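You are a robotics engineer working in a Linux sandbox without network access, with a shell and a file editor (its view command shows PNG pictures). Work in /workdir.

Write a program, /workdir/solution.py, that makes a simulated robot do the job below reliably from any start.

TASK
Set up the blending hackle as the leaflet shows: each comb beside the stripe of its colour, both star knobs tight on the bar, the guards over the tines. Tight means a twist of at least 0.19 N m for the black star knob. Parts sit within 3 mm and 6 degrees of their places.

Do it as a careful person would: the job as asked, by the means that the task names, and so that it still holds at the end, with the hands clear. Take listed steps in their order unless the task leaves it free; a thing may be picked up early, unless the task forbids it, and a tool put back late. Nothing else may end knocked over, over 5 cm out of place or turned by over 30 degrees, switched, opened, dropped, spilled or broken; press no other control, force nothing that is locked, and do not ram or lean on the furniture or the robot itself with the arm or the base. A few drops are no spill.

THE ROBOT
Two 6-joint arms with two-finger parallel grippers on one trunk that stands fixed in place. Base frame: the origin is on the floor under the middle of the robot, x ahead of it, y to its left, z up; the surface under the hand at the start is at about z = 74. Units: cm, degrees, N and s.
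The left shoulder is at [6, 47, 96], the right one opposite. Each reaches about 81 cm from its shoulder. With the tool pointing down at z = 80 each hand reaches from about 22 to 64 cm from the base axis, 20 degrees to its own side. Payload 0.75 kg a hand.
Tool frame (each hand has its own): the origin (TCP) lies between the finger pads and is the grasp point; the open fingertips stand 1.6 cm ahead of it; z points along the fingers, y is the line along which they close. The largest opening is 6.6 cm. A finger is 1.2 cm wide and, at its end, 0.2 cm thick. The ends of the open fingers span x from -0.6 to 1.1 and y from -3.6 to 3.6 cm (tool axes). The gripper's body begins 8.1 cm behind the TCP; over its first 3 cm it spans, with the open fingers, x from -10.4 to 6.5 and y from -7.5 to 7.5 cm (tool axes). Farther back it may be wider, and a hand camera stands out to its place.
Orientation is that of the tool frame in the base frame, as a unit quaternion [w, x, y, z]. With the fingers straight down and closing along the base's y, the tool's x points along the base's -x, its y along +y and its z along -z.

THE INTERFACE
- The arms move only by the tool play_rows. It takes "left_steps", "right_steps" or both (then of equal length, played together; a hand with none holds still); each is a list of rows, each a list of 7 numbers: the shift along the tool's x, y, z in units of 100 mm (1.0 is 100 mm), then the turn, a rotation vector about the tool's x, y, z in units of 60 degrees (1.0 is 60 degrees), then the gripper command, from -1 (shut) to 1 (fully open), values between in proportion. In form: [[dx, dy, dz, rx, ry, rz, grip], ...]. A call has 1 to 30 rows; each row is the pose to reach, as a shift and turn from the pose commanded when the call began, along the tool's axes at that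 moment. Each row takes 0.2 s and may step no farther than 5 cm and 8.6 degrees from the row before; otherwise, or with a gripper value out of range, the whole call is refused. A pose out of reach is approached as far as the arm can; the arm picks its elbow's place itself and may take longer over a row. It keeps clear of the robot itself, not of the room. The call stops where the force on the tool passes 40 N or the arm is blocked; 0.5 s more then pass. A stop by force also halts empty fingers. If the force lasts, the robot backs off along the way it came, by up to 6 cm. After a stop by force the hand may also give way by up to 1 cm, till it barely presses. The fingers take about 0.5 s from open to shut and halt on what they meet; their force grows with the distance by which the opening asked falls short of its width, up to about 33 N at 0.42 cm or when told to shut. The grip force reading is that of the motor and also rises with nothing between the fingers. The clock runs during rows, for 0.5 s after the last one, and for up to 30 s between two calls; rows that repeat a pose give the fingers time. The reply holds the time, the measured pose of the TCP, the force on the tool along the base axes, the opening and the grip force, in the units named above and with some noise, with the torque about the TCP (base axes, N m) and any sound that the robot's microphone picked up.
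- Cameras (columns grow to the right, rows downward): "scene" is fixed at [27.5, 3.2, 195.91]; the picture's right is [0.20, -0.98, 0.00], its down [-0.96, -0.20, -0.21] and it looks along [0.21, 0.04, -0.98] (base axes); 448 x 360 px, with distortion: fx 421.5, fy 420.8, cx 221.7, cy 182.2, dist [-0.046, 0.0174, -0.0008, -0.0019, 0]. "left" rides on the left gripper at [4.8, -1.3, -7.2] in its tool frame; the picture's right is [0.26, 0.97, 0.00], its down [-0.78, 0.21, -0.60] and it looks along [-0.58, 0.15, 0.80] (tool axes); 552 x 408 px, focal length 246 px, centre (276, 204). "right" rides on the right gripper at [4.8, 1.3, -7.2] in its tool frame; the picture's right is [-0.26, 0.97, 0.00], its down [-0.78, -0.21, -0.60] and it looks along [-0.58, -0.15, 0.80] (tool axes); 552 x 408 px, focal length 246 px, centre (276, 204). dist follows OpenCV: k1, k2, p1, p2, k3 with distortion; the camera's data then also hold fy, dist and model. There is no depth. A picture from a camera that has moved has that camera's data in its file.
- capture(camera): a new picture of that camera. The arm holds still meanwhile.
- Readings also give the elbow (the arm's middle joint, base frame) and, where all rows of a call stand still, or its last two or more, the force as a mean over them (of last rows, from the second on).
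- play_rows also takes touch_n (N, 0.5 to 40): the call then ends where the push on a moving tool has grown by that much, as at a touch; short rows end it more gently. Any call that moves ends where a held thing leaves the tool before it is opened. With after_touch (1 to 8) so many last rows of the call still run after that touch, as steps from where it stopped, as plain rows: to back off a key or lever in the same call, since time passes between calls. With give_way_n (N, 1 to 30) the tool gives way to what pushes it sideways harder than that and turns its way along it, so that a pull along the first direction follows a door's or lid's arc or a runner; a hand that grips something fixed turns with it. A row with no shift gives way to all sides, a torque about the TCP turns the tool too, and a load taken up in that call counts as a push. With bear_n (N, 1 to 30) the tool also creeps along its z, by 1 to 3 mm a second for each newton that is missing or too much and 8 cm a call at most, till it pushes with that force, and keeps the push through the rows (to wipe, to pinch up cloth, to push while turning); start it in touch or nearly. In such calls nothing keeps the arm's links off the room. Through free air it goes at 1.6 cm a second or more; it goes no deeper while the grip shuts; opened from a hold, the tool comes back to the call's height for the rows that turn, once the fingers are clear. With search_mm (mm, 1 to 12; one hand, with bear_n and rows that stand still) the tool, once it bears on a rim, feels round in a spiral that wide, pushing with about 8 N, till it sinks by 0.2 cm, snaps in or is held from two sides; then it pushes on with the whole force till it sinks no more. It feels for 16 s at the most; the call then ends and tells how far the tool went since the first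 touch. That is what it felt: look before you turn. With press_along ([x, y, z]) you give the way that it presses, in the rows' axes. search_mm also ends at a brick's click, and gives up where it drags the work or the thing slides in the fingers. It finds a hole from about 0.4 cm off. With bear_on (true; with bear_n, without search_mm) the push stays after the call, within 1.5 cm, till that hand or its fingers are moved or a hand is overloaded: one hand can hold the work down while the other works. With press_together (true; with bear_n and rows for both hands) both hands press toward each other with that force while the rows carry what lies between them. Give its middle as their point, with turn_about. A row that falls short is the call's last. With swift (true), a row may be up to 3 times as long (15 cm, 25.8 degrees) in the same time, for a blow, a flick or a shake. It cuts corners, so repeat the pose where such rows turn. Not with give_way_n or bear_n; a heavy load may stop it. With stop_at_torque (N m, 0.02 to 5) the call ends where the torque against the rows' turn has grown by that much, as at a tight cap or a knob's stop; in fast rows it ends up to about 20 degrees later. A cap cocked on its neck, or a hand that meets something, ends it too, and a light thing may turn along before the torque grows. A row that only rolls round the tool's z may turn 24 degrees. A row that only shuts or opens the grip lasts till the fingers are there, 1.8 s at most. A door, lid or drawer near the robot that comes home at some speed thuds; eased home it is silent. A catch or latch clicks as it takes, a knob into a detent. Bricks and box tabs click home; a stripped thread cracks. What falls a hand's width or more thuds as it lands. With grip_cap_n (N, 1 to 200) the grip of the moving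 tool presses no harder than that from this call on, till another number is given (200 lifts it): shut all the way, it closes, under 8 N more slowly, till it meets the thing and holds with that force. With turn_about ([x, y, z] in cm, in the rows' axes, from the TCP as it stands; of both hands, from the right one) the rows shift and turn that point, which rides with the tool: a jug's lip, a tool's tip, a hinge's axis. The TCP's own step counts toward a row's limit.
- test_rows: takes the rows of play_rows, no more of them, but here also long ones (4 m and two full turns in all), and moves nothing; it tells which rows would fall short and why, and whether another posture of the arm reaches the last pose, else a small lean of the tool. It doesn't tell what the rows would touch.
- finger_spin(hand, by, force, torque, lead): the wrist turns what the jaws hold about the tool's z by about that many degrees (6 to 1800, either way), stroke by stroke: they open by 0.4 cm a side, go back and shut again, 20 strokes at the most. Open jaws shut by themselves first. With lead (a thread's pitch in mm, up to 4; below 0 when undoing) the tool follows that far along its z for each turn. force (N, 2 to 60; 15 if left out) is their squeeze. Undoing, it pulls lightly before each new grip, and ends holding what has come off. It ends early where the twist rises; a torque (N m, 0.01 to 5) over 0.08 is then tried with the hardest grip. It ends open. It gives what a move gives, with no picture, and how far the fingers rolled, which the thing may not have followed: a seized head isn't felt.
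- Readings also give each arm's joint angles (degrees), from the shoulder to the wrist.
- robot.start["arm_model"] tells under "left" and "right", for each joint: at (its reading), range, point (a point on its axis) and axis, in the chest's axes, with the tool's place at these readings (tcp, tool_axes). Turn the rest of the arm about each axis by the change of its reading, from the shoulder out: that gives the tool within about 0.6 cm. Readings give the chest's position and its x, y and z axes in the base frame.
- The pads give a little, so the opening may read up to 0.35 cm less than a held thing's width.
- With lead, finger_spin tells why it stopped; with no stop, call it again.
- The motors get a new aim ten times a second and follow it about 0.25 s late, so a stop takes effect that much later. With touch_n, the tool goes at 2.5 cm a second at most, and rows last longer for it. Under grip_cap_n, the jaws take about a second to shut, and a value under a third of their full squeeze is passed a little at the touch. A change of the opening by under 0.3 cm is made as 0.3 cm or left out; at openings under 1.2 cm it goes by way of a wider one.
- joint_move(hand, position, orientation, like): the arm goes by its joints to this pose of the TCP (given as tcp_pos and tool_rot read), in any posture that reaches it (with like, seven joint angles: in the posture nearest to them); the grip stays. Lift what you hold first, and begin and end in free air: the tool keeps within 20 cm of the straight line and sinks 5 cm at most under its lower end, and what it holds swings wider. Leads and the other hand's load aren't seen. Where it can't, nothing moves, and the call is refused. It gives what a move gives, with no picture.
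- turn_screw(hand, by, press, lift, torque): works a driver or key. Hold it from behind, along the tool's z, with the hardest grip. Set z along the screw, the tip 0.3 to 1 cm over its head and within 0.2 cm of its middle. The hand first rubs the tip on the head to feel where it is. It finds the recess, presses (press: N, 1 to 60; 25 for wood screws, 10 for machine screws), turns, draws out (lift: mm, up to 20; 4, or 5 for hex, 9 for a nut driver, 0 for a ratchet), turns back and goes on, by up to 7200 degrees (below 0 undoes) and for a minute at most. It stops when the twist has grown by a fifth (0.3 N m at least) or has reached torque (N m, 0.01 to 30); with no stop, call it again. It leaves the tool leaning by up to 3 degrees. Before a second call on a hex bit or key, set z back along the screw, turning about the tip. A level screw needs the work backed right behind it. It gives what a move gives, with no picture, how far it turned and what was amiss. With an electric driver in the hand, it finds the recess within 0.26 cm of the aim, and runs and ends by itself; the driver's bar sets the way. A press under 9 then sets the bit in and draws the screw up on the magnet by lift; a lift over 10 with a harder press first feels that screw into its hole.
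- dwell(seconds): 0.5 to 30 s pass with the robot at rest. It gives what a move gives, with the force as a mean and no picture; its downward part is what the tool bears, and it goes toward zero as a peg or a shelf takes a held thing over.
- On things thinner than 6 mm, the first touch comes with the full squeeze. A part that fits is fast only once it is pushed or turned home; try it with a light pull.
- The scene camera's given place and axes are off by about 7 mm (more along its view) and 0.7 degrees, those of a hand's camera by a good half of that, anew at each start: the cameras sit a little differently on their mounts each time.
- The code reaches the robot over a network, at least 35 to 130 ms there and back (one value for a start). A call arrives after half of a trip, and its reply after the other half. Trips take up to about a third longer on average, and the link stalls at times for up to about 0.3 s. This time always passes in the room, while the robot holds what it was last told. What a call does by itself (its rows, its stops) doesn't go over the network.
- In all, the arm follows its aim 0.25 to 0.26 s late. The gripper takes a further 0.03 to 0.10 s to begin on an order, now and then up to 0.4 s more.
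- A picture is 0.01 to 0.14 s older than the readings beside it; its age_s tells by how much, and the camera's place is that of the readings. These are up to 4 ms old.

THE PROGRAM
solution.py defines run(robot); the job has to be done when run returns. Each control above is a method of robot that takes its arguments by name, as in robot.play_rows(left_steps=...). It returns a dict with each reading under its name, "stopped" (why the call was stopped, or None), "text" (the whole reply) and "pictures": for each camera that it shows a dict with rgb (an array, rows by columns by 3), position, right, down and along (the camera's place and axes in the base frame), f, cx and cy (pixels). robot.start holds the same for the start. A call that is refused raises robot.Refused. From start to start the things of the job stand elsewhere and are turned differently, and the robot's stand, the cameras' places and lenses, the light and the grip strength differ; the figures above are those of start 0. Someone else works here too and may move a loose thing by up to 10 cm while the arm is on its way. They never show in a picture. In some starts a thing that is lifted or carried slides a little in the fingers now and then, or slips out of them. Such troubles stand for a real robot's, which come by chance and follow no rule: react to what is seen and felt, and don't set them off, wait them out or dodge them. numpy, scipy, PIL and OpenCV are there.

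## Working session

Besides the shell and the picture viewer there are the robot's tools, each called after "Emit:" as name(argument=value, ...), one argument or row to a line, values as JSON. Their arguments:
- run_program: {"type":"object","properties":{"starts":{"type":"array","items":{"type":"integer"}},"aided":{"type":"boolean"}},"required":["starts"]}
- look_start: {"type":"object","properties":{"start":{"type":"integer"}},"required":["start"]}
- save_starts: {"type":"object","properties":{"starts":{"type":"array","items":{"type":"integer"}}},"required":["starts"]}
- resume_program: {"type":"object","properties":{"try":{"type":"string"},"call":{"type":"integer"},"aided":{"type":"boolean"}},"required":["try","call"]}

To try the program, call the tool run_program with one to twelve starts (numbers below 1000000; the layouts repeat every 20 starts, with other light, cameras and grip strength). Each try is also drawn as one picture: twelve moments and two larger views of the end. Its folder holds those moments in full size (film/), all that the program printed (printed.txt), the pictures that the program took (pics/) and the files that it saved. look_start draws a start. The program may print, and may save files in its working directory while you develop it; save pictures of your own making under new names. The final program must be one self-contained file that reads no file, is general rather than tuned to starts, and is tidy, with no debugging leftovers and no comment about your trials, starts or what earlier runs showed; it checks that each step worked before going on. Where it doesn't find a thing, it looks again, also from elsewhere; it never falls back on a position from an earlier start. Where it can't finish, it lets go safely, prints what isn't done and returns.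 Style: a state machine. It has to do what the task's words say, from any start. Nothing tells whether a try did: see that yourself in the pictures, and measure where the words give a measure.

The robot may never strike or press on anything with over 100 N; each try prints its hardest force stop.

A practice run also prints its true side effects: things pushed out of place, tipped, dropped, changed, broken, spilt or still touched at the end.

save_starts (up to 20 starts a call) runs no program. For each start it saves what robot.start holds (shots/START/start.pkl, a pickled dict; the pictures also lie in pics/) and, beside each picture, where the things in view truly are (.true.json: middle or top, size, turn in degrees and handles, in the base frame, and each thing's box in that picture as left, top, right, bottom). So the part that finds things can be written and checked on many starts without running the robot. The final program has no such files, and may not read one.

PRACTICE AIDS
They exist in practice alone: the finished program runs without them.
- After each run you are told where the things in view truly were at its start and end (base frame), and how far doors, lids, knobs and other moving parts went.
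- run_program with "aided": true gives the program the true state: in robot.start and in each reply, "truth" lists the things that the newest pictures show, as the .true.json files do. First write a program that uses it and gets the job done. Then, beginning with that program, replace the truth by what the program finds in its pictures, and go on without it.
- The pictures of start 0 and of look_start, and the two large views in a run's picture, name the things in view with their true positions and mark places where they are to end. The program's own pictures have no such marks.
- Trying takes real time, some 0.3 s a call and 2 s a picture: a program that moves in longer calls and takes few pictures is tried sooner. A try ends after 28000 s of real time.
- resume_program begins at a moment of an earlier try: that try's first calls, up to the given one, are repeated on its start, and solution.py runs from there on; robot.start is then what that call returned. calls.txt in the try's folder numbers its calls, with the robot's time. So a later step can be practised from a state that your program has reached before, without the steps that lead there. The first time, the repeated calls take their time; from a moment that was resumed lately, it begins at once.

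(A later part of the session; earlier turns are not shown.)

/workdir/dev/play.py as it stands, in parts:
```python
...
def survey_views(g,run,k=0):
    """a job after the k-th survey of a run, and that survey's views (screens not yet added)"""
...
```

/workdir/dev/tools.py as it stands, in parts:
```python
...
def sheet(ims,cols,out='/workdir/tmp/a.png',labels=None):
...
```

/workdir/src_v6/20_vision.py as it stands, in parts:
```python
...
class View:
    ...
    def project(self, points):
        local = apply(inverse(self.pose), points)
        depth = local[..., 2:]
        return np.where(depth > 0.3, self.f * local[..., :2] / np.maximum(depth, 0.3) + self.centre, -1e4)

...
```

```bash
cd /workdir; cat src/30_arm.py; cat dev/hooks.py | head -120
```

```text
# ------------------------------------------------------------------ the arms

SHOULDER = np.array([6.0, 47.0, 96.0])
UPPER_ARM, ELBOW_SET, FOREARM, HAND = 30.0, 5.955, 30.0, 19.97
JOINT_LOW = np.array([-170, -45, 33, -115, 14, -168])
JOINT_HIGH = np.array([170, 66, 150, 115, 122, 168])
STIFFNESS = np.array([1.2, 4.0, 5.0, 0.8, 2.5, 0.15])  # N m a degree
OPEN = 6.6
LEANS = (-38.0, 50.0)  # within these the hand keeps off the table; above zero the camera is on the low side
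TABLE = 74.0
DOWN = np.diag([-1.0, 1.0, -1.0, 1.0])
TIPS = shift(0.47, 0.0, 1.6)
CAMERAS = {
    "left": frame([[0.2563, -0.7758, -0.5765], [0.9666, 0.2055, 0.1531], [0, -0.5965, 0.8026]], [4.858, -1.2, -7.138]),
    "right": frame([[-0.2562, -0.7756, -0.5769], [0.9666, -0.2054, -0.1531], [0, -0.5969, 0.8024]],
                   [4.865, 1.263, -7.223]),
}
# How far the terms of an arm's error model may stray: base, flange, joint zeros, waves of the big joints, links.
ERROR_SIGMA = np.r_[[0.3] * 6, [0.15] * 3, [0.3] * 3, 1, 1, 1, 2.5, 1.5, 2.5, [0.45] * 6, 0.3, 0.3]


def hand_pose(point, heading, lean=0.0, towards=None):
    """The tool with its fingertips at the point, its camera facing the heading and its fingers leaning.

    They point away from the wrist towards the heading, unless another bearing is given."""
    towards = heading if towards is None else towards
    return shift(*point) @ turn(z=towards) @ turn(y=-lean) @ turn(z=heading - towards) @ DOWN @ inverse(TIPS)


def forward(shoulder, angles, stretch=(0.0, 0.0)):
    waist, lift, elbow, roll, pitch, spin = angles
    return (shift(*shoulder) @ turn(z=waist) @ turn(y=lift) @ shift(ELBOW_SET, 0, UPPER_ARM + stretch[0])
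            @ turn(y=elbow) @ shift(z=FOREARM + stretch[1]) @ turn(z=roll) @ turn(y=pitch) @ turn(z=spin)
            @ shift(z=HAND))


def backward(shoulder, pose):
    """The joint angles for a tool pose; for one out of reach, those of the straight arm."""
    wrist = pose[:3, 3] - HAND * pose[:3, 2] - shoulder
    upper, span = np.hypot(UPPER_ARM, ELBOW_SET), np.linalg.norm(wrist)
    bend = np.arctan2(ELBOW_SET, UPPER_ARM)
    cosines = (upper ** 2 + span ** 2 - FOREARM ** 2) / (2 * upper * span), \
        (span ** 2 - upper ** 2 - FOREARM ** 2) / (2 * upper * FOREARM)
    inner, outer = np.arccos(np.clip(cosines, -1, 1))
    waist, lift, elbow = np.degrees([np.arctan2(wrist[1], wrist[0]),
                                     np.arctan2(np.hypot(*wrist[:2]), wrist[2]) - inner - bend, outer + bend])
    rest = (turn(z=waist) @ turn(y=lift + elbow))[:3, :3].T @ pose[:3, :3]
    hand = np.arctan2(rest[1, 2], rest[0, 2]), np.arccos(np.clip(rest[2, 2], -1, 1)), np.arctan2(rest[2, 1], -rest[2, 0])
    return np.r_[waist, lift, elbow, np.degrees(hand)]


def in_range(angles, spare=0.0):
    return bool(((angles > JOINT_LOW - spare) & (angles < JOINT_HIGH + spare)).all())


def finger_rows(width):
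    """Samples along the dark outline of the two open fingertips."""
    rows = []
    for side in (1, -1):
        front, rear = np.array([[0.964, side * (width / 2 + 0.031), 1.672], [-0.016, side * (width / 2 - 0.019), 1.555]])
        for a, b, outward in ((front, front + [0.609, side * 1.275, -3], [1, 0, 0.6]), (front, rear, [0, -side, 0.5]),
                              (rear, rear + [-1.053, side * 0.285, -3], [-0.3, -side, 0])):
            rows.append(edge_rows(a, b, outward, -GREY, CAMERAS["left"][:3, 3], spacing=0.01))
    return np.vstack(rows)


def finger_body(side, levels):
    return Convex([[x, side * y, z] for z, xs, ys in levels for x in xs for y in ys])


FINGERS = {side: [finger_body(side, [(1.72, (-0.08, 1.02), (-0.05, 0.1)), (-4.2, (-2.15, 2.25), (0.45, 2.6))]),
                  finger_body(side, [(-4.05, (-2.1, 2.35), (0.4, 2.5)), (-4.7, (-2.3, 3.0), (0.4, 2.65)),
                                     (-6.2, (-2.8, 2.95), (0.4, 2.75))])] for side in (1, -1)}
PALM, WRIST = box(16.9, 15, -18, -8.1, x=-1.95), prism(5.5, -24, -18, 8)


def finger_screens(pose, width):
    return [(pose @ shift(y=side * width / 2), bodies) for side, bodies in FINGERS.items()]


class Trouble(Exception):
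    """A step did not work."""


class Rethink(Trouble):
    """A part was seen to lie otherwise than the step had reckoned with."""


class Arm:
    """One arm. Its poses are those of the real fingers: the motor readings corrected by an error model."""

    def __init__(self, robot, name):
        self.robot, self.name = robot, name
        self.side = 1 if name == "left" else -1
        self.shoulder = SHOULDER * [1, self.side, 1]
        self.errors = np.zeros(len(ERROR_SIGMA))
        self.mount = CAMERAS[name]
        self.gains = np.ones(3)
        self.opening = OPEN
        self.part = self.hold = self.taken = None  # what it holds; how that lies in it now, and did at first
        self.read(robot.start)
        self.resume()

    def read(self, reply):
        w, x, y, z = reply[self.name + "_tool_rot"]
        joints = np.delete(reply[self.name + "_joint angles"], 2) * [-self.side, 1, 1, -self.side, 1, -self.side]
        axes = Rotation.from_quat([x, y, z, w]).as_matrix() + forward(self.shoulder, joints)[:3, :3]
        self.angles = backward(self.shoulder, frame(axes, reply[self.name + "_tcp_pos"]))
        self.width = reply[self.name + "_grip_width"]
        self.reply = reply

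    def pose_at(self, angles, errors=None):
        errors = self.errors if errors is None else errors
        wave = np.radians(2 * (angles[:3] - [-35 * self.side, 35, 70]))
        angles = angles + errors[12:18] + np.r_[errors[18:21] * np.sin(wave) + errors[21:24] * (np.cos(wave) - 1), 0, 0, 0]
        base = moved(shift(*self.shoulder), errors[:6])
        return moved(base @ forward(np.zeros(3), angles, errors[24:26]), errors[6:12])

    @property
    def pose(self):
        return self.pose_at(self.angles)

    @property
    def tips(self):
        return (self.pose @ TIPS)[:3, 3]

    def solve(self, pose):
        """The joint angles that put the real fingers at this pose."""
        ideal = angles = backward(self.shoulder, pose)
        aim = pose
        for _ in range(3):
            aim = pose @ inverse(self.pose_at(angles)) @ forward(self.shoulder, angles)
            angles = backward(self.shoulder, aim)
        angles[5] = ideal[5] + wrap(angles[5] - ideal[5])
        return angles

    def reaches(self, pose):
        return in_range(self.solve(pose))

    def nearest(self, pose):
        """The pose, tipped about the fingertips towards the shoulder as far as the arm's length needs."""
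        tips = (pose @ TIPS)[:3, 3]
        radial = flat(*tips, self.bearing(tips))
        for lean in range(40):
            tipped = radial @ turn(y=-lean) @ inverse(radial) @ pose
            if self.solve(tipped)[2] > JOINT_LOW[2] + 1:
                break
        return tipped

    def swung(self, point, offset):
        """The pose, turned about the wrist so that a point of the tool shifts by a small offset."""
        wrist = apply(self.pose, [0, 0, -HAND])
        lever = apply(self.pose, point) - wrist
        return shift(*wrist) @ turn(*np.degrees(np.cross(lever, offset) / (lever @ lever))) @ shift(*-wrist) @ self.pose

    def bearing(self, point):
        return np.degrees(np.arctan2(point[1] - self.shoulder[1], point[0] - self.shoulder[0]))

    def distance(self, point):
        return np.linalg.norm(point[:2] - self.shoulder[:2])

    def slack(self, angles):
        """How far each joint sags under its order, and how far friction lets it trail."""
        lift, fore = np.radians([angles[1], angles[1] + angles[2]])
        load = 5.4 * np.sin(lift + 0.17) + 2.9 * np.sin(fore)
        return (np.array([0, 0.2 + 0.14 * load, 0.35, 0, 0, 0]),
                np.array([0.06, 0.16 + 0.095 * abs(load), 0.2, 0.06, 0.06, 0.06]))

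    def levers(self, angles):
        """For each joint, its torque for a unit force on the fingertips along each of the base axes."""
        tips = [(forward(self.shoulder, angles + step) @ TIPS)[:3, 3] for step in np.r_[np.zeros((1, 6)), 1e-3 * np.eye(6)]]
        return np.degrees(np.array(tips[1:]) - tips[0]) * 10

    def order_for(self, angles, way, push=None):
        sag, trail = self.slack(angles)
        strain = 0 if push is None else self.levers(angles) @ push / STIFFNESS
        return forward(self.shoulder, angles - sag + way * trail + strain)

    def push(self):
        """The force of the fingertips, told by how far the joints stay from their orders."""
        sag, trail = self.slack(self.angles)
        strain = backward(self.shoulder, self.aim) + sag - self.way * trail - self.angles
        weight = 1 / (0.15 + 0.3 * trail[:5]) / STIFFNESS[:5]
        return np.linalg.lstsq(self.levers(self.angles)[:5] * weight[:, None],
                               (strain * STIFFNESS)[:5] * weight, rcond=None)[0]

    def twist(self):
        """The torque about the fingers' direction, in N m."""
        return abs(self.pose[:3, 2] @ self.reply[self.name + "_torque"])

    def resume(self):
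        """Takes up from the readings after the robot has moved or stopped by itself."""
        self.way, self.drawn = np.zeros(6), False
        self.aim = self.order_for(self.angles, self.way)

    def orders(self, path, push):
        """The orders that lead the joints along a path, each joint with the lead that its friction needs."""
        orders, before, turned = [], self.angles, self.angles[1]
        for angles in path:
            moving = np.abs(angles - before) > 0.04
            if moving[1] and (angles[1] - before[1]) * self.way[1] <= 0:
                turned = before[1]
            self.way = np.where(moving, np.sign(angles - before), self.way)
            before = np.where(moving, angles, before)
            orders.append(self.order_for(angles, self.way, push))
        self.drawn = abs(before[1] - turned) >= min(2.5, np.ptp(np.r_[self.angles[1], path[:, 1]]) / 2)
        return orders

    def settle(self):
        """Tells from the readings after a free move where the motors' aim really is.

        A shoulder that turned back at the very end may have stuck anywhere within its friction."""
        ways = [self.way] if self.drawn else [np.r_[self.way[0], way, self.way[2:]] for way in np.linspace(-1, 1, 9)]
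        drifts = np.array([difference(self.aim, self.order_for(self.angles, way)) for way in ways])
        sizes = np.linalg.norm(drifts[:, :3], axis=1)
        if sizes.min() > 1.6:
            raise Trouble(f"something is in the {self.name} hand's way")
        self.way = ways[sizes.argmin()]
        self.aim = moved(self.aim, drifts[sizes.argmin()] * (1.0 if sizes.min() > 0.5 else 0.6))

    def route(self, stations, speed=3.5, straight=True):
        """Joint angles for rows through the stations, at a speed in cm a row, slowing down at the end."""
        dense, last = [self.angles], self.pose
        for station in stations:
            step = difference(last, station)
            count = int(max(np.linalg.norm(step[:3]) / 2, np.linalg.norm(step[3:]) / 6)) + 1
            if straight:
                dense += [self.solve(moved(last, step * k / count)) for k in range(1, count + 1)]
            else:
                dense += list(np.linspace(dense[-1], self.solve(station), count + 1)[1:])
            last = station
        dense = np.array(dense)
        if not in_range(dense[-1], 3.5):
            raise Trouble(f"the {self.name} hand can't reach there")
        poses = [forward(self.shoulder, angles) for angles in dense]
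        steps = np.array([difference(a, b) for a, b in zip(poses, poses[1:])])
        lengths = np.maximum(np.linalg.norm(steps[:, :3], axis=1), np.linalg.norm(steps[:, 3:], axis=1) / 2.2)
        marks = np.r_[0, np.cumsum(np.maximum(lengths, 0.25 * np.abs(np.diff(dense, axis=0)).max(1)) + 1e-6)]
        stops, pace = [marks[-1]], min(speed, 0.12)
        while stops[-1] - pace > 0:
            stops.append(stops[-1] - pace)
            pace = min(speed, 2.5 * pace)
        return np.array([[np.interp(stop, marks, joint) for joint in dense.T] for stop in stops[::-1]])

    def go(self, *stations, speed=3.5, straight=True, **options):
        return drive({self: self.route(stations, speed, straight)}, **options)

    def feel(self):
        """Lets the robot feel round with the held part, pressing down, till that sinks.

        A search that runs out leaves the motors' aim unknown, so it is ended with a stop by touch."""
        down = -self.pose[2, :3]
        unknown = play([{self: self.aim}] * 2, True, bear_n=8, search_mm=4, press_along=down.tolist())
        self.resume()
        if unknown and self.go(shift(z=-2.5) @ self.pose, speed=0.2, free=False, may_stop=True, touch_n=1):
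            raise Trouble(f"the {self.name} hand feels nothing under it")

    def view(self, picture=None):
        picture = picture or self.robot.capture(camera=self.name)["pictures"][self.name]
        view = View(picture, self.pose @ self.mount, self.gains)
        view.arm, view.angles = self, self.angles
        view.screens = finger_screens(self.pose, self.width)
        return view

    def outlook(self, pose):
        """What the camera would have in sight with the open hand at this pose."""
        view = View(self.robot.start["pictures"][self.name], pose @ self.mount)
        view.screens = finger_screens(pose, OPEN)
        return view

    def balance(self, view):
        """Sets the camera's gains so that the table has its usual colour."""
        pixels = view.project(np.dstack([Plan((33, -45), (62, 45), 0.5).grid, np.full((58, 180), TABLE)]))
        colours = view.sample(cv2.blur(view.rgb, (5, 5)), pixels)[view.inside(pixels)] + 1
        logs = np.log(colours)
        warm, green = logs[:, 0] - logs[:, 2], logs[:, 1] - (logs[:, 0] + logs[:, 2]) / 2
        table = (np.abs(warm - 0.08) < 0.2) & (green > 0.06) & (colours[:, 1] > 60)
        if table.sum() > 200:
            change = np.array([132, 142, 127]) / np.median(colours[table], 0)
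            self.gains = self.gains * change
            view.rgb, view.shades = np.minimum(view.rgb * change, 255 * self.gains.min()).astype(np.float32), {}

    def find_fingers(self, picture):
        """Measures the camera's place on the gripper from the open fingers in its picture."""
        rows = finger_rows(self.width)
        fit = fit_pose([View(picture, CAMERAS[self.name])], lambda eye: rows, np.eye(4), [0.35] * 3 + [0.25] * 3,
                       (24, 24, 16, 10, 6, 4, 3, 2))
        self.mount = inverse(fit.pose) @ CAMERAS[self.name]
        return fit.share > 0.8


def drive(paths, free=True, push=None, may_stop=False, **options):
    """Leads arms along paths of joint angles, all at once. Tells whether they got through.

    A free move is one that touches nothing; push is the force that the fingertips are to exert."""
    count = max(len(path) for path in paths.values())
    orders = {}
    for arm, path in paths.items():
        marks = np.linspace(len(path), 1, count)[::-1] - 1
        orders[arm] = [arm.aim] + arm.orders(np.transpose([np.interp(marks, range(len(path)), joint)
                                                           for joint in np.transpose(path)]), push)
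    rows = []
    for index in range(count):
        steps = {arm: difference(*poses[index:index + 2]) for arm, poses in orders.items()}
        parts = int(max(max(np.linalg.norm(step[:3]) / 4.7, np.linalg.norm(step[3:]) / 8.4) for step in steps.values())) + 1
        rows += [{arm: moved(orders[arm][index], step * k / parts) for arm, step in steps.items()}
                 for k in range(1, parts + 1)]
    done = all(play(rows[first:first + 30], may_stop, **options) for first in range(0, len(rows), 30))
    if done and free:
        for arm in paths:
            arm.settle()
    return done


def grip(arms, opening):
    for arm in arms:
        arm.opening = opening
    play([{arm: arm.aim for arm in arms}] * 2)


def play(rows, may_stop=False, **options):
    """Sends rows, each an order for the same arms, to the motors."""
    for arm in rows[0]:
        grip = float(np.clip(2 * arm.opening / OPEN - 1, -1, 1))
        options[arm.name + "_steps"] = [(difference(arm.aim, row[arm]) / [10, 10, 10, 60, 60, 60]).tolist() + [grip]
                                        for row in rows]
    reply = arm.robot.play_rows(**options)
    for arm, order in rows[-1].items():
        arm.read(reply)
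        arm.aim = order
        if reply["stopped"]:
            arm.resume()
    if reply["stopped"] and not may_stop:
        raise Trouble(f"the {arm.name} arm was stopped: {reply['stopped']}")
    return not reply["stopped"]


class Calibration:
    """A Kalman filter over both arms' error models and the places of the things that lie flat on the table."""

    def __init__(self, arms):
        self.arms = arms
        self.values = np.zeros(2 * len(ERROR_SIGMA))
        self.covariance = np.diag(np.tile(ERROR_SIGMA, 2) ** 2)
        self.marks = {}

    def add(self, name, pose):
        """Starts a landmark anew near this pose."""
        if name not in self.marks:
            self.marks[name] = len(self.values), pose[2, 3]
            self.values, self.covariance = np.pad(self.values, (0, 3)), np.pad(self.covariance, (0, 3))
        own = slice(self.marks[name][0], self.marks[name][0] + 3)
        self.values[own] = pose[0, 3], pose[1, 3], yaw_of(pose)
        self.covariance[own], self.covariance[:, own] = 0, 0
        self.covariance[own, own] = np.diag([10.0, 10.0, 20.0]) ** 2

    def loosen(self, name, cm, degrees):
        """Allows for a landmark having crept."""
        own = self.marks[name][0] + np.arange(3)
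        self.covariance[own, own] += np.square([cm, cm, degrees])

    def place(self, name, values=None):
        first, height = self.marks[name]
        x, y, yaw = (self.values if values is None else values)[first:first + 3]
        return flat(x, y, height, yaw)

    def update(self, name, view, fit):
        """Takes in a sighting of a landmark, and puts the view's camera where the new model has it."""
        arm, size = view.arm, len(ERROR_SIGMA)
        seen = inverse(view.pose) @ fit.pose
        own = size * self.arms.index(arm) + np.arange(size)
        used = np.r_[own, self.marks[name][0] + np.arange(3)]
        noise = 4 * fit.covariance + np.diag([0.1, 0.1, 0.15, 0.8, 0.8, 0.3]) ** 2

        def misfit(values):
            return difference(self.place(name, values), arm.pose_at(view.angles, values[own]) @ arm.mount @ seen)

        for fresh in (False, True):
            values = self.values
            for _ in range(2):
                slopes, now = np.zeros((6, len(values))), misfit(values)
                slopes[:, used] = np.array([misfit(values + 1e-3 * step) - now
                                            for step in np.eye(len(values))[used]]).T * 1e3
                surprise = now + slopes @ (self.values - values)
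                weight = np.linalg.inv(slopes @ self.covariance @ slopes.T + noise)
                gain = self.covariance @ slopes.T @ weight
                values = self.values - gain @ surprise
            self.surprise = surprise @ weight @ surprise
            if self.surprise < 30:
                self.values, self.covariance = values, self.covariance - gain @ slopes @ self.covariance
                break
            if not fresh:
                self.add(name, flat(*fit.pose[:2, 3], self.marks[name][1], yaw_of(fit.pose)))
        for number, each in enumerate(self.arms):
            each.errors = self.values[size * number:size * (number + 1)].copy()
        view.move_to(arm.pose_at(view.angles) @ arm.mount)
        return view.pose @ seen

# ---- dev hooks
import pickle as _pickle, time as _time, traceback as _tb, sys as _sys, copyreg as _cr
np.set_printoptions(linewidth=220, suppress=True, precision=2)
_logf = None
_T0 = _time.time()
VIEWS = []; FITS = []
STOP = globals().get('STOP')
def LOG(*a):
    global _logf
    if _logf is None: _logf = open(globals().get('LOGNAME', 'log.txt'), 'w')
    print(*a, file=_logf, flush=True)
class Recorder:
    def __init__(s, robot):
        s._r = robot; s.start = robot.start; s.Refused = robot.Refused; s.n = 0
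        s._f = open('replies.pkl', 'wb') if getattr(robot, 'replay', False) is not True else None
        s._dump(('start', {}, dict(robot.start)))
    def _dump(s, x):
        if s._f: _pickle.dump(x, s._f); s._f.flush()
    def __getattr__(s, k):
        def call(**kw):
            try: rep = getattr(s._r, k)(**kw)
            except s.Refused as e:
                s._dump((k, kw, str(e))); LOG('REFUSED', k, e); raise
            s.n += 1; s._dump((k, kw, dict(rep)))
            if k not in ('play_rows', 'capture') or rep.get('stopped'): LOG('#%d' % s.n, 'STOP', k, {a: b for a, b in kw.items() if 'steps' not in a}, rep['text'].split('\n')[0][:300])
            if 'sound' in rep['text'] or 'heard' in rep['text']: LOG('#%d' % s.n, 'SOUND', [l for l in rep['text'].split('\n') if 'sound' in l or 'heard' in l])
            return rep
        return call
_drive, _view, _grip, _fit = drive, Arm.view, grip, fit_pose
def drive(paths, free=True, **o):
    r = _drive(paths, free, **o)
    for s, path in paths.items():
        want = s.pose_at(path[-1])
        LOG('    #%d t%.0f' % (s.robot.n, s.reply['clock']), s.name[0], 'rows', len(path), 'tip', s.tips, 'miss', s.tips - (want @ TIPS)[:3, 3], 'lean %.0f' % (180 - tilt_of(s.pose)), 'w', s.width, 'F', s.reply[s.name + '_contact_force'], '' if free else 'push %s twist %.2f' % (s.push(), s.twist()))
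    return r
def _view2(s, picture=None):
    v = _view(s, picture); v.n = s.robot.n; v.width = s.width
    if getattr(s.robot._r, 'replay', False) is True: VIEWS.append(v)
    if 'JOB' in globals() and globals().get('VIEWFILE', s.robot._f):
        import zlib
        fr = _sys._getframe(1); chain = []; loc = {}
        while fr:
            chain.append(fr.f_code.co_name)
            for k in ('seat', 'rim', 'rest'):
                if k in fr.f_locals: loc.setdefault(k, fr.f_locals[k])
            for k in ('part', 'knob'):
                if isinstance(fr.f_locals.get(k), Part): loc.setdefault('part', id(fr.f_locals[k]))
            fr = fr.f_back
        with open(globals().get('VIEWFILE', 'views.pkl'), 'ab') as f: _pickle.dump((v.n, s.name, [c for c in chain if c not in ('outer', '<dictcomp>')][:4], loc, zlib.compress(_pickle.dumps(_state(JOB)))), f)
    return v
def fit_pose(views, model, pose, sigma, reaches=(6, 4, 3, 2, 1.5), screens=(), prior=None, contrast=5.0):
    f = _fit(views, model, pose, sigma, reaches, screens, prior, contrast); f.views, f.model, f.screens, f.guess = views, model, screens, pose
    return f
def grip(arms, opening):
    _grip(arms, opening)
    for s in arms: LOG('    #%d grip' % s.robot.n, s.name[0], '%.1f' % opening, '->', s.width, s.reply[s.name + '_grip_force'])
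Arm.view = _view2
def _P(p): return '%s yaw %.0f tilt %.0f' % (p[:3, 3], yaw_of(p), tilt_of(p))
def _watch(cls, name, tell):
    """logs a method's local variables when it ends"""
    inner = getattr(cls, name)
    def outer(*a, **k):
        got = {}
        def prof(fr, ev, arg):
            if ev == 'return' and fr.f_code is inner.__code__: got.update(fr.f_locals)
        def tr(fr, ev, arg):
            if fr.f_code is inner.__code__:
                fr.f_trace_lines = False
                def loc(fr, ev, arg):
                    if ev == 'return': got.update(fr.f_locals)
                    return loc
                _sys.settrace(lambda *x: None); return loc
        old = _sys.gettrace(); _sys.settrace(tr); r = None
        try:
            r = inner(*a, **k); return r
        finally:
            _sys.settrace(old)
            try:
                L = type('L', (), got); f = got.get('fit'); v = got.get('view')
                if f is not None and v is not None and VIEWS: FITS.append((name, v, f))
                LOG('  ' + name, '#%d%s' % (v.n, v.arm.name[0]) if v is not None else '', 'share %.2f n %d' % (f.share, f.count) if f is not None else '', tell(L, r))
            except Exception as e: LOG('  ' + name, 'log failed', repr(e))
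    setattr(cls, name, outer)
_watch(Room, 'see_block', lambda L, r: 'NONE' if r is None else '%s surprise %.0f resid %s' % (_P(L.self.block), L.self.calibration.surprise, difference(L.self.block, L.seen)))
_watch(Room, 'see_tray', lambda L, r: _P(L.fit.pose) + ' surprise %.0f' % getattr(L.self.calibration, 'surprise', -1))
_watch(Room, 'spot', lambda L, r: L.kind.name + ' edge %.1f ' % L.self.edge + ''.join('\n      %s %.2f %d' % (_P(f.pose), f.share, f.count) for f in L.fits) + '\n      -> %d' % len(r))
_watch(Hands, 'sight', lambda L, r: '%s %s off %s' % (L.kind.name, _P(L.fit.pose), difference(L.part.pose, L.fit.pose)))
_watch(Hands, 'see_held', lambda L, r: '%s moved %s' % (L.kind.name, difference(L.arm.taken, L.arm.hold)))
_watch(Hands, 'aim', lambda L, r: 'MISS %s' % (' '.join(str(L.self.miss(*x)) for x in r.items()) + (' split %.2f' % np.ptp(list(L.misses.values()))) * (len(r) > 1) if r else None))
_watch(Hands, 'centre', lambda L, r: 'CENTRE %d %s' % (L._, ' '.join(str(L.self.miss(*x)) for x in L.goals.items())))
_watch(Hands, 'lower', lambda L, r: 'LOWER %s attempt %d %s' % (L.self.holders()[0].part.kind.name, L.attempt, ' '.join(str(L.self.miss(*x)) for x in L.goals.items())))
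_watch(Hands, 'seated', lambda L, r: 'CONFIRM %s %s shares %s views %d %s' % (L.kind.name, r is not None, np.array(L.shares), len(L.views), difference(L.view.block @ L.seat, L.fit.pose)))
_watch(KnobKind, 'fit_seated', lambda L, r: 'KNOB %.2f %d z %.2f' % (r.share, r.count, r.pose[2, 3] - 80.6))
_watch(GuardKind, 'follow', lambda L, r: 'FOLLOW roll %.1f moved %s tips %s' % (np.degrees(L.pose[2, 1]), difference(L.pose, L.fit.pose), apply(inverse(GUARD.plumb(L.fit.pose)), L.view.arm.tips)))
_watch(Job, 'adjust', lambda L, r: 'ADJUST way %d leads %s now x %.2f roll %.1f' % (L.way, np.array(list(L.guard.leads.values())), L.guard.pose[0, 3], np.degrees(GUARD.facing(L.self.block @ L.guard.pose, L.arm)[2, 1])))
_watch(Job, 'tighten', lambda L, r: 'TIGHT height %.2f' % L.height)
_watch(Arm, 'feel', lambda L, r: 'FEEL %s %s' % (L.self.tips, L.self.reply['text'].split('\n')[-1][:300]))
_watch(Job, 'pull', lambda L, r: 'PULL %s lean %d gone %.1f' % (np.array([L.side, L.end, L.heading, L.length]), L.lean, getattr(L, 'gone', -1)))
_watch(Job, 'askew', lambda L, r: 'ASKEW %d %s' % (len(r), [(p.pose[:2, 3], round(float(np.degrees(p.pose[1, 2])), 1), p.tries) for p in L.self.fitted if p.kind is GUARD]) if any(p.kind is GUARD for p in L.self.fitted) else '')
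_watch(Tow, 'plan', lambda L, r: 'fault %.1f %s' % r)
for _n, _t in globals().get('WATCH', {}).items(): _watch(*_n, _t)
_step = Job.step
class _Pick(_pickle.Pickler):
    def persistent_id(s, o):
        if isinstance(o, Recorder): return 'robot'
        if isinstance(o, Kind): return o.name
        if isinstance(o, type) and o.__name__ in ('Job', 'Arm', 'Part', 'Calibration'): return 'class ' + o.__name__
def _state(j):
    """plain data of a job"""
    parts = {id(p): p for p in j.loose + j.fitted + [a.part for a in j.arms if a.part]}
    def enc(o):
        if isinstance(o, Part): return ('part', id(o))
        if isinstance(o, Kind): return ('kind', o.name)
        if isinstance(o, list): return [enc(x) for x in o]
        return o
    d = lambda o, skip: {k: enc(v) for k, v in vars(o).items() if k not in skip}
    return dict(job=d(j, ('arms', 'left', 'right', 'robot', 'calibration')), arms=[d(a, ('robot', 'reply')) for a in j.arms],
                cal=d(j.calibration, ('arms',)), parts={k: d(p, ()) for k, p in parts.items()})
def _restore(j, st):
```

```bash
cd /workdir; sed -n 120,200p dev/hooks.py; cat dev/res.py; cat dev/g.py | head -60; ls runs/033_start312 | head -30; grep -nE "left the tool|TROUBLE|^=|STATE" runs/033_start312/log.txt | tail -30; grep -lE "left the tool" runs/*/log.txt
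```

```text
def _restore(j, st):
    kinds = {k.name: k for k in SEATS}; parts = {k: Part.__new__(Part) for k in st['parts']}
    def dec(o):
        if isinstance(o, tuple) and len(o) == 2 and isinstance(o[0], str) and o[0] == 'part': return parts[o[1]]
        if isinstance(o, tuple) and len(o) == 2 and isinstance(o[0], str) and o[0] == 'kind': return kinds[o[1]]
        if isinstance(o, list): return [dec(x) for x in o]
        return o
    for p in parts.values(): Part.__init__(p, None, None)
    for o, d in [(j, st['job']), (j.calibration, st['cal']), *zip(j.arms, st['arms']), *((parts[k], d) for k, d in st['parts'].items())]:
        vars(o).update({k: dec(v) for k, v in d.items()})
    return parts
def _step2(s, state):
    LOG('=== %s #%d t%.0f real %.0f' % (state.name, s.robot.n, max(a.reply['clock'] for a in s.arms), _time.time() - _T0))
    if s.robot._f and state is not State.CHOOSE:
        with open('states.pkl', 'ab') as f: _pickle.dump((s.robot.n, state.name, _state(s)), f)
    if STOP and STOP(s, state): return State.END
    return _step(s, state)
Job.step = _step2
_print = print
def print(*a, **k):
    if 'file' not in k: LOG('!!!', *a)
    _print(*a, **k)
def run(robot):
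    global JOB
    r = Recorder(robot)
    try:
        JOB = Job(r)
        if 'RESUME' in globals():
            import base64
            n, name, st = _pickle.loads(base64.b64decode(RESUME)); _restore(JOB, st); r.n = n; state = State[name]
            r.start = dict(r.start, pictures={h: robot.capture(camera=h)['pictures'][h] for h in ('left', 'right')})
            while state is not State.END: state = JOB.step(state)
        else: JOB.run()
    except Exception as e:
        if type(e).__name__ == 'EndOfReplay': raise
        LOG(_tb.format_exc()); print('EXC', repr(e))
    LOG('real time %.0f' % (_time.time() - _T0))
"""res.py RUN CALL : prints a RESUME line for the state that began at this call"""
import sys,pickle,base64
f=open(f'/workdir/runs/{sys.argv[1]}/states.pkl','rb')
while True:
    s=pickle.load(f)
    if s[0]==int(sys.argv[2]): break
print('RESUME = %r'%base64.b64encode(pickle.dumps(s)).decode())
"""from g import * : the present sources and the dev tools"""
import sys; sys.path.insert(0,'/workdir/dev')
from play import *; from tools import *
g=fresh(); globals().update({k:v for k,v in g.items() if k not in('print','run') and not k.startswith('__')})
def runs(pat): return sorted((d.split('/')[-1] for p in pat.split(',') for d in glob.glob('/workdir/runs/'+p)),key=lambda d:(d[:3],int(d.split('start')[1])))
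def D(v,items,scale=2,crop=None,gamma=.8): return draw(g,v,items,scale=scale,crop=crop,gamma=gamma)
GREEN,REDC,CYAN=(0,255,0),(255,0,0),(0,255,255)
def rep_iter(run):
    f=open(f'/workdir/runs/{run}/replies.pkl','rb'); n=-1
    while True:
        try: k,kw,rep=pickle.load(f)
        except Exception: break
        if isinstance(rep,str): continue
        n+=1; yield n,k,kw,rep
calls.txt
film
film.png
log.txt
pics
printed.txt
replies.pkl
solution.py
states.pkl
views.pkl
963:=== RECOVER #685 t1266 real 1566
966:=== SURVEY #687 t1268 real 1568
1019:=== CHOOSE #712 t1302 real 1593
1021:=== GUARD #712 t1302 real 1593
1030:!!! guard: the right arm was stopped: stopped in row 12 (right hand): the held thing left the tool; the commanded pose is now the measured one
1031:=== RECOVER #720 t1318 real 1603
1034:=== SURVEY #722 t1320 real 1605
1087:=== CHOOSE #747 t1353 real 1634
1089:=== GUARD #747 t1353 real 1634
1092:=== RECOVER #748 t1359 real 1637
1093:=== SURVEY #748 t1359 real 1637
1145:=== CHOOSE #772 t1390 real 1662
1147:=== GUARD #772 t1390 real 1662
1151:=== RECOVER #774 t1400 real 1668
1152:=== SURVEY #774 t1400 real 1668
1205:=== CHOOSE #799 t1435 real 1696
1207:=== GUARD #799 t1435 real 1696
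1211:=== RECOVER #801 t1441 real 1700
1212:=== SURVEY #801 t1441 real 1700
1265:=== CHOOSE #826 t1476 real 1728
1267:=== GUARD #826 t1476 real 1728
1272:=== RECOVER #829 t1485 real 1735
1273:=== SURVEY #829 t1485 real 1735
1326:=== CHOOSE #854 t1520 real 1763
1328:=== GUARD #854 t1520 real 1763
1335:=== RECOVER #859 t1532 real 1771
1336:=== SURVEY #859 t1532 real 1771
1389:=== CHOOSE #884 t1566 real 1798
1391:=== GUARD #884 t1566 real 1798
1394:=== RECOVER #885 t1572 real 1801
runs/025_start118/log.txt
runs/028_start201/log.txt
runs/028_start204/log.txt
runs/028_start215/log.txt
runs/028_start218/log.txt
runs/033_start312/log.txt
runs/033_start315/log.txt
runs/034_start312/log.txt
```

```bash
cd /workdir; for r in 025_start118 028_start201 028_start204 028_start215 028_start218 033_start312 033_start315; do echo "--- $r"; grep -B3 -A0 "left the tool; the" runs/$r/log.txt | grep -v '^!!!' | cut -c1-170; done; sed -n 945,962p runs/033_start312/log.txt | cut -c1-170; cat dev/tools.py | grep -E "^def " ; grep -E "^def " dev/play.py
```

```text
--- 025_start118
    #824 t1275 r rows 8 tip [45.09 -8.04 74.53] miss [ 0.13 -0.08  0.03] lean 40 w 3.65 F [-6.8, -11.0, 3.6] 
    #825 grip r 0.0 -> 2.26 23.9
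#826 STOP play_rows {} clock: 1278.0
--
    #858 t1336 r rows 6 tip [44.97 -7.55 74.41] miss [-0.13  0.15 -0.1 ] lean 36 w 3.7 F [-7.3, -10.3, 3.9] 
    #859 grip r 0.0 -> 2.26 23.9
#860 STOP play_rows {} clock: 1339.3
--
  aim #911r  MISS [-0.17  0.25 10.12] [0.33 0.69 9.53] split 0.65
#912 STOP play_rows {} clock: 1430.0
  lower log failed AttributeError("type object 'L' has no attribute 'attempt'")
--
#969 STOP play_rows {} clock: 1509.2
  centre   CENTRE 2 [ 0.13 -0.1   3.04] [-0.11 -0.05  2.12]
  lower   LOWER bar attempt 0 [ 0.13 -0.1   3.04] [-0.11 -0.05  2.12]
--- 028_start201
    #724 t1387 r rows 5 tip [ 36.58 -35.37  79.59] miss [-0.35 -0.11 -0.15] lean 12 w 1.5 F [-0.7, -0.8, -7.1] 
  see_held #725r share 0.90 n 127 guard moved [-0.03 -0.   -0.01  0.04  0.23  0.03]
#726 STOP play_rows {} clock: 1390.3
--- 028_start204
  see_held #279r share 0.86 n 156 bar moved [ 0.07 -0.06 -0.06 -0.36  0.1  -0.21]
  see_held #280l share 0.89 n 164 bar moved [ 0.12 -0.02  0.1   0.25 -0.2   0.12]
#281 STOP play_rows {} clock: 458.9
--- 028_start215
  see_held #24r share 0.82 n 78 knob moved [-0.02 -0.   -0.08 -0.2  -0.88  0.15]
#25 STOP play_rows {} clock: 59.5
#25 SOUND ['heard: thud']
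--- 028_start218
    #309 grip r 0.0 -> 2.26 33.0
    #309 grip l 0.0 -> 2.26 32.8
#310 STOP play_rows {} clock: 499.3
--
  see_held #344r share 0.88 n 152 bar moved [-0.05  0.04 -0.08 -0.3   0.99  0.21]
  see_held #345l share 0.89 n 178 bar moved [ 0.04 -0.04  0.07  0.47  0.3   0.17]
#346 STOP play_rows {} clock: 557.5
--- 033_start312
    #683 t1263 r rows 6 tip [ 38.36 -41.16  75.93] miss [ 0.08 -0.03  0.  ] lean 12 w 2.89 F [1.1, 0.1, 4.6] 
    #684 grip r 0.0 -> 1.48 24.1
#685 STOP play_rows {} clock: 1265.8
--
    #718 t1314 r rows 5 tip [ 37.85 -40.78  78.52] miss [-0.24 -0.09 -0.32] lean 12 w 1.48 F [-0.3, 0.2, -7.7] 
  see_held #719r share 0.99 n 150 guard moved [ 0.01  0.05  0.07 -0.07  0.24 -0.44]
#720 STOP play_rows {} clock: 1317.7
--- 033_start315
    #789 t1423 r rows 5 tip [ 44.79 -39.67  78.24] miss [-0.15 -0.07 -0.24] lean 15 w 1.48 F [0.1, 0.3, -7.3] 
  see_held #790r share 0.97 n 113 guard moved [-0.01  0.01  0.01  0.04  0.07 -0.09]
#791 STOP play_rows {} clock: 1425.7
    #674 grip r 0.0 -> 2.47 23.8
#675 STOP play_rows {'stop_at_torque': 0.3} clock: 1249.7
    #675 t1250 r rows 31 tip [ 31.25 -12.62  80.  ] miss [-0.07  0.07  0.1 ] lean 12 w 2.51 F [-2.1, -1.8, 0.3] push [-0. -0.  0.] twist 0.06
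    #676 grip r 3.4 -> 3.38 0.1
    #677 t1253 r rows 8 tip [ 31.24 -12.67  79.69] miss [-0.08  0.02 -0.21] lean 12 w 3.38 F [5.7, 6.8, -3.8] 
    #678 t1254 r rows 5 tip [ 31.11 -12.85  82.37] miss [-0.13 -0.18 -0.32] lean 11 w 3.38 F [0.4, 0.8, -6.1] 
    #679 grip r 3.9 -> 3.88 0.1
  tighten #673r share 0.77 n 84 TIGHT height 0.07
=== CHOOSE #679 t1256 real 1560
  askew   
=== GUARD #679 t1256 real 1560
    #680 t1260 r rows 18 tip [ 37.61 -41.04  80.52] miss [ 0.22 -0.01  0.25] lean 12 w 3.88 F [1.6, 0.0, 4.4] 
  sight #681r share 0.99 n 151 guard [ 43.75 -41.66  77.71] yaw 175 tilt 0 off [ 0.03  0.02  0.06 -0.06 -0.04 -0.05]
    #682 grip r 2.9 -> 2.89 0.0
    #683 t1263 r rows 6 tip [ 38.36 -41.16  75.93] miss [ 0.08 -0.03  0.  ] lean 12 w 2.89 F [1.1, 0.1, 4.6] 
    #684 grip r 0.0 -> 1.48 24.1
#685 STOP play_rows {} clock: 1265.8
!!! guard: the right arm was stopped: stopped in row 5 (right hand): the held thing left the tool; the commanded pose is now the measured one
def load(g, upto=99):
def draw(g, view, items, scale=2, crop=None, rot=True, gamma=1.0):
def sheet(ims,cols,out='/workdir/tmp/a.png',labels=None):
def replies(run):
def truth(s):
def pics(g,run):
def oldpics(g,run):
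def shades(v,rot=True):
def refine(g,model,P,obs,sigma,reach=2,its=4,prior=None,screens=(),spacing=None):
def balanced(g,run):
def show(g,run,ns,cols=3,crop=(290,150,270,270),scale=2,gamma=.8):
def fresh(log='/workdir/tmp/log.txt', pre=''):
def replay(run,upto=None,pre='',g=None):
def states(run):
def survey_views(g,run,k=0):
def _replies(run): return [r for r in tools.replies(run) if not isinstance(r[2],str)]
def index(run):
def moments(g,run,test):
def job_at(g,run,n):
```

View /workdir/runs/033_start312/film.png

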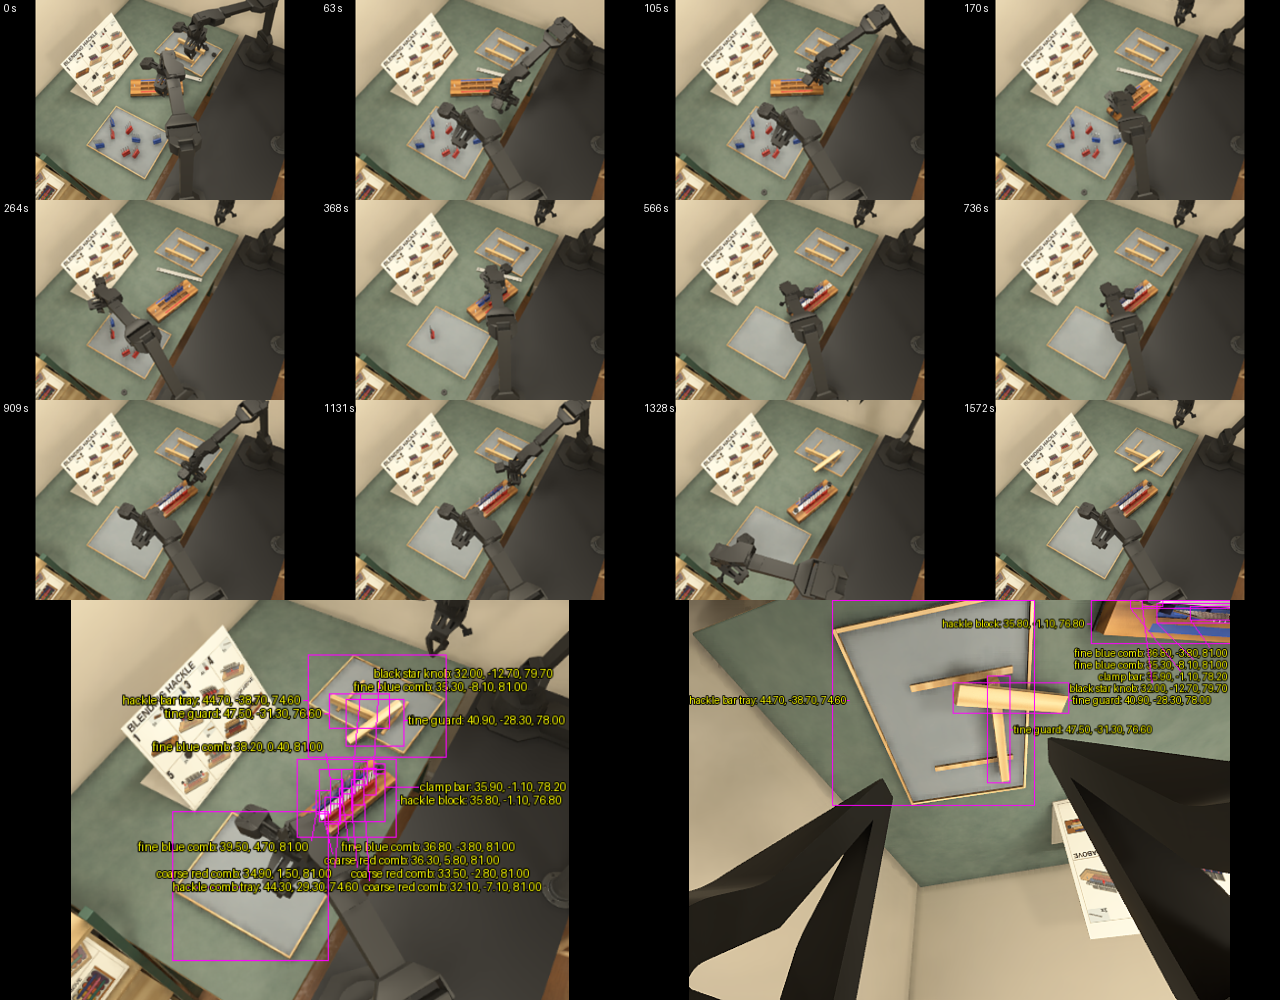

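```bash
cd /workdir; grep -A14 -E "^def (survey_views|moments|job_at|states|index)" dev/play.py | cut -c1-200 | head -80; grep -A12 "^def draw" dev/tools.py | cut -c1-200; sed -n 1070,1092p runs/033_start312/log.txt | cut -c1-150
```

```text
def states(run):
    f=open(f'/workdir/runs/{run}/states.pkl','rb'); out=[]
    while True:
        try: out.append(pickle.load(f))
        except EOFError: return out
def survey_views(g,run,k=0):
    """a job after the k-th survey of a run, and that survey's views (screens not yet added)"""
    S=states(run); i=[n for n,s in enumerate(S) if s[1]=='SURVEY'][k]; R=tools.replies(run)
    class Rb: start=R[0][2]; Refused=Exception
    j=g['Job'](Rb); after=S[i+1] if i+1<len(S) else None
    g['_restore'](j,after[2]); V=[]; n=0
    for name,kw,rep in R[1:]:
        if isinstance(rep,str): continue
        n+=1
        if n>after[0]: break
        if 'left_tcp_pos' in rep:
            for a in j.arms: a.read(rep)
        if n>S[i][0]:
            for c,p in rep.get('pictures',{}).items():
                a=getattr(j,c); v=g['_view'](a,p); v.n=n; V.append(v)
--
def index(run):
    f=open(f'/workdir/runs/{run}/views.pkl','rb'); out=[]
    while True:
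        try: out.append(pickle.load(f))
        except EOFError: return out
def moments(g,run,test):
    """job, view and locals at each picture of a run for which test(n, callers) holds"""
    R=_replies(run); first=index(run)[0][0]; off=0 if first<5 else states(run)[0][0]
    for n,hand,chain,loc,z in index(run):
        if not test(n,chain): continue
        class Rb: start=R[0][2]; Refused=Exception
        j=g['Job'](Rb); parts=g['_restore'](j,pickle.loads(zlib.decompress(z))); a=getattr(j,hand)
        v=g['_view'](a,R[n-off][2]['pictures'][hand]); v.n=n; v.chain=chain
        yield j,v,{**loc,'part':parts.get(loc.get('part'))}
def job_at(g,run,n):
    """the job as it stood when the state at call n began"""
    R=tools.replies(run)[:1] if False else None
    f=open(f'/workdir/runs/{run}/replies.pkl','rb'); st=pickle.load(f)[2]
    class Rb: start=st; Refused=Exception
    j=g['Job'](Rb); f=open(f'/workdir/runs/{run}/states.pkl','rb')
    while True:
        s=pickle.load(f)
        if s[0]>=n: break
    g['_restore'](j,s[2]); return j
def draw(g, view, items, scale=2, crop=None, rot=True, gamma=1.0):
    """items: (pose, rows or model, colour)"""
    cv2=g['cv2']
    im=cv2.resize((255*(np.clip(view.rgb,0,255)/255)**gamma).astype('u1'),None,fx=scale,fy=scale,interpolation=cv2.INTER_CUBIC)
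    allp=[]
    for it in items:
        pose,model,col=it[:3]; screens=it[3] if len(it)>3 else ()
        rows=model(g['apply'](g['inverse'](pose),view.eye)) if callable(model) else np.array(model,float)
        P=g['apply'](pose,rows[:,:3])
        if callable(model): P=P[view.shows(P,screens)]
        px=view.project(P); allp.append(px)
        for u in (px+.5)*scale-.5:
            if abs(u).max()<5000: cv2.circle(im,(int(u[0]*16),int(u[1]*16)),int(16*(1 if scale<4 else 1.5)),col,-1,cv2.LINE_AA,4)
      -> 0
  spot   red comb edge 21.6 
      -> 0
  spot   bar edge 21.6 
      -> 0
  spot  share 0.00 n 9 guard edge 21.6 
      [ 47.14 -30.99  77.27] yaw 178 tilt 1 0.88 108
      [ 48.22 -21.75  91.36] yaw -151 tilt 1 0.00 9
      [ 46.78 -31.14  77.72] yaw 178 tilt 1 0.87 110
      [ 39.24 -30.44  77.96] yaw 68 tilt 3 0.46 50
      [49.32 42.69 77.72] yaw -0 tilt 1 0.67 72
      [ 53.62 -31.36  77.76] yaw 178 tilt 1 0.63 75
      [ 52.01 -35.25  77.71] yaw 85 tilt 10 0.58 49
      [40.56 42.44 77.21] yaw 0 tilt 1 0.67 79
      -> 2
  spot   knob edge 21.6 
      -> 0
=== CHOOSE #747 t1353 real 1634
  askew   
=== GUARD #747 t1353 real 1634
    #748 t1359 r rows 13 tip [ 28.96 -34.85 105.83] miss [-0.04  0.15 -0.17] lean 10 w 6.57 F [6.1, 4.5, 3.2] 
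!!! guard: the fingers can't get at the guard
=== RECOVER #748 t1359 real 1637
```

```bash
cd /workdir; cat > tmp/f1.py <<'E'
import sys; sys.path.insert(0,'/workdir/dev')
from g import *
j,V=survey_views(g,'033_start312',2)[:2]
ims=[]
for v in V:
    if v.arm.name=='right':
        p=v.project(np.array([41,-29,78.])); x,y=int(np.clip(p[0]-120,0,312)),int(np.clip(p[1]-100,0,208))
        ims.append(cv2.resize(np.clip(v.rgb,0,255).astype('u1')[y:y+200,x:x+240],None,fx=2.6,fy=2.6,interpolation=cv2.INTER_CUBIC))
sheet(ims,2)
E
python tmp/f1.py
```

```text
(no output)
```

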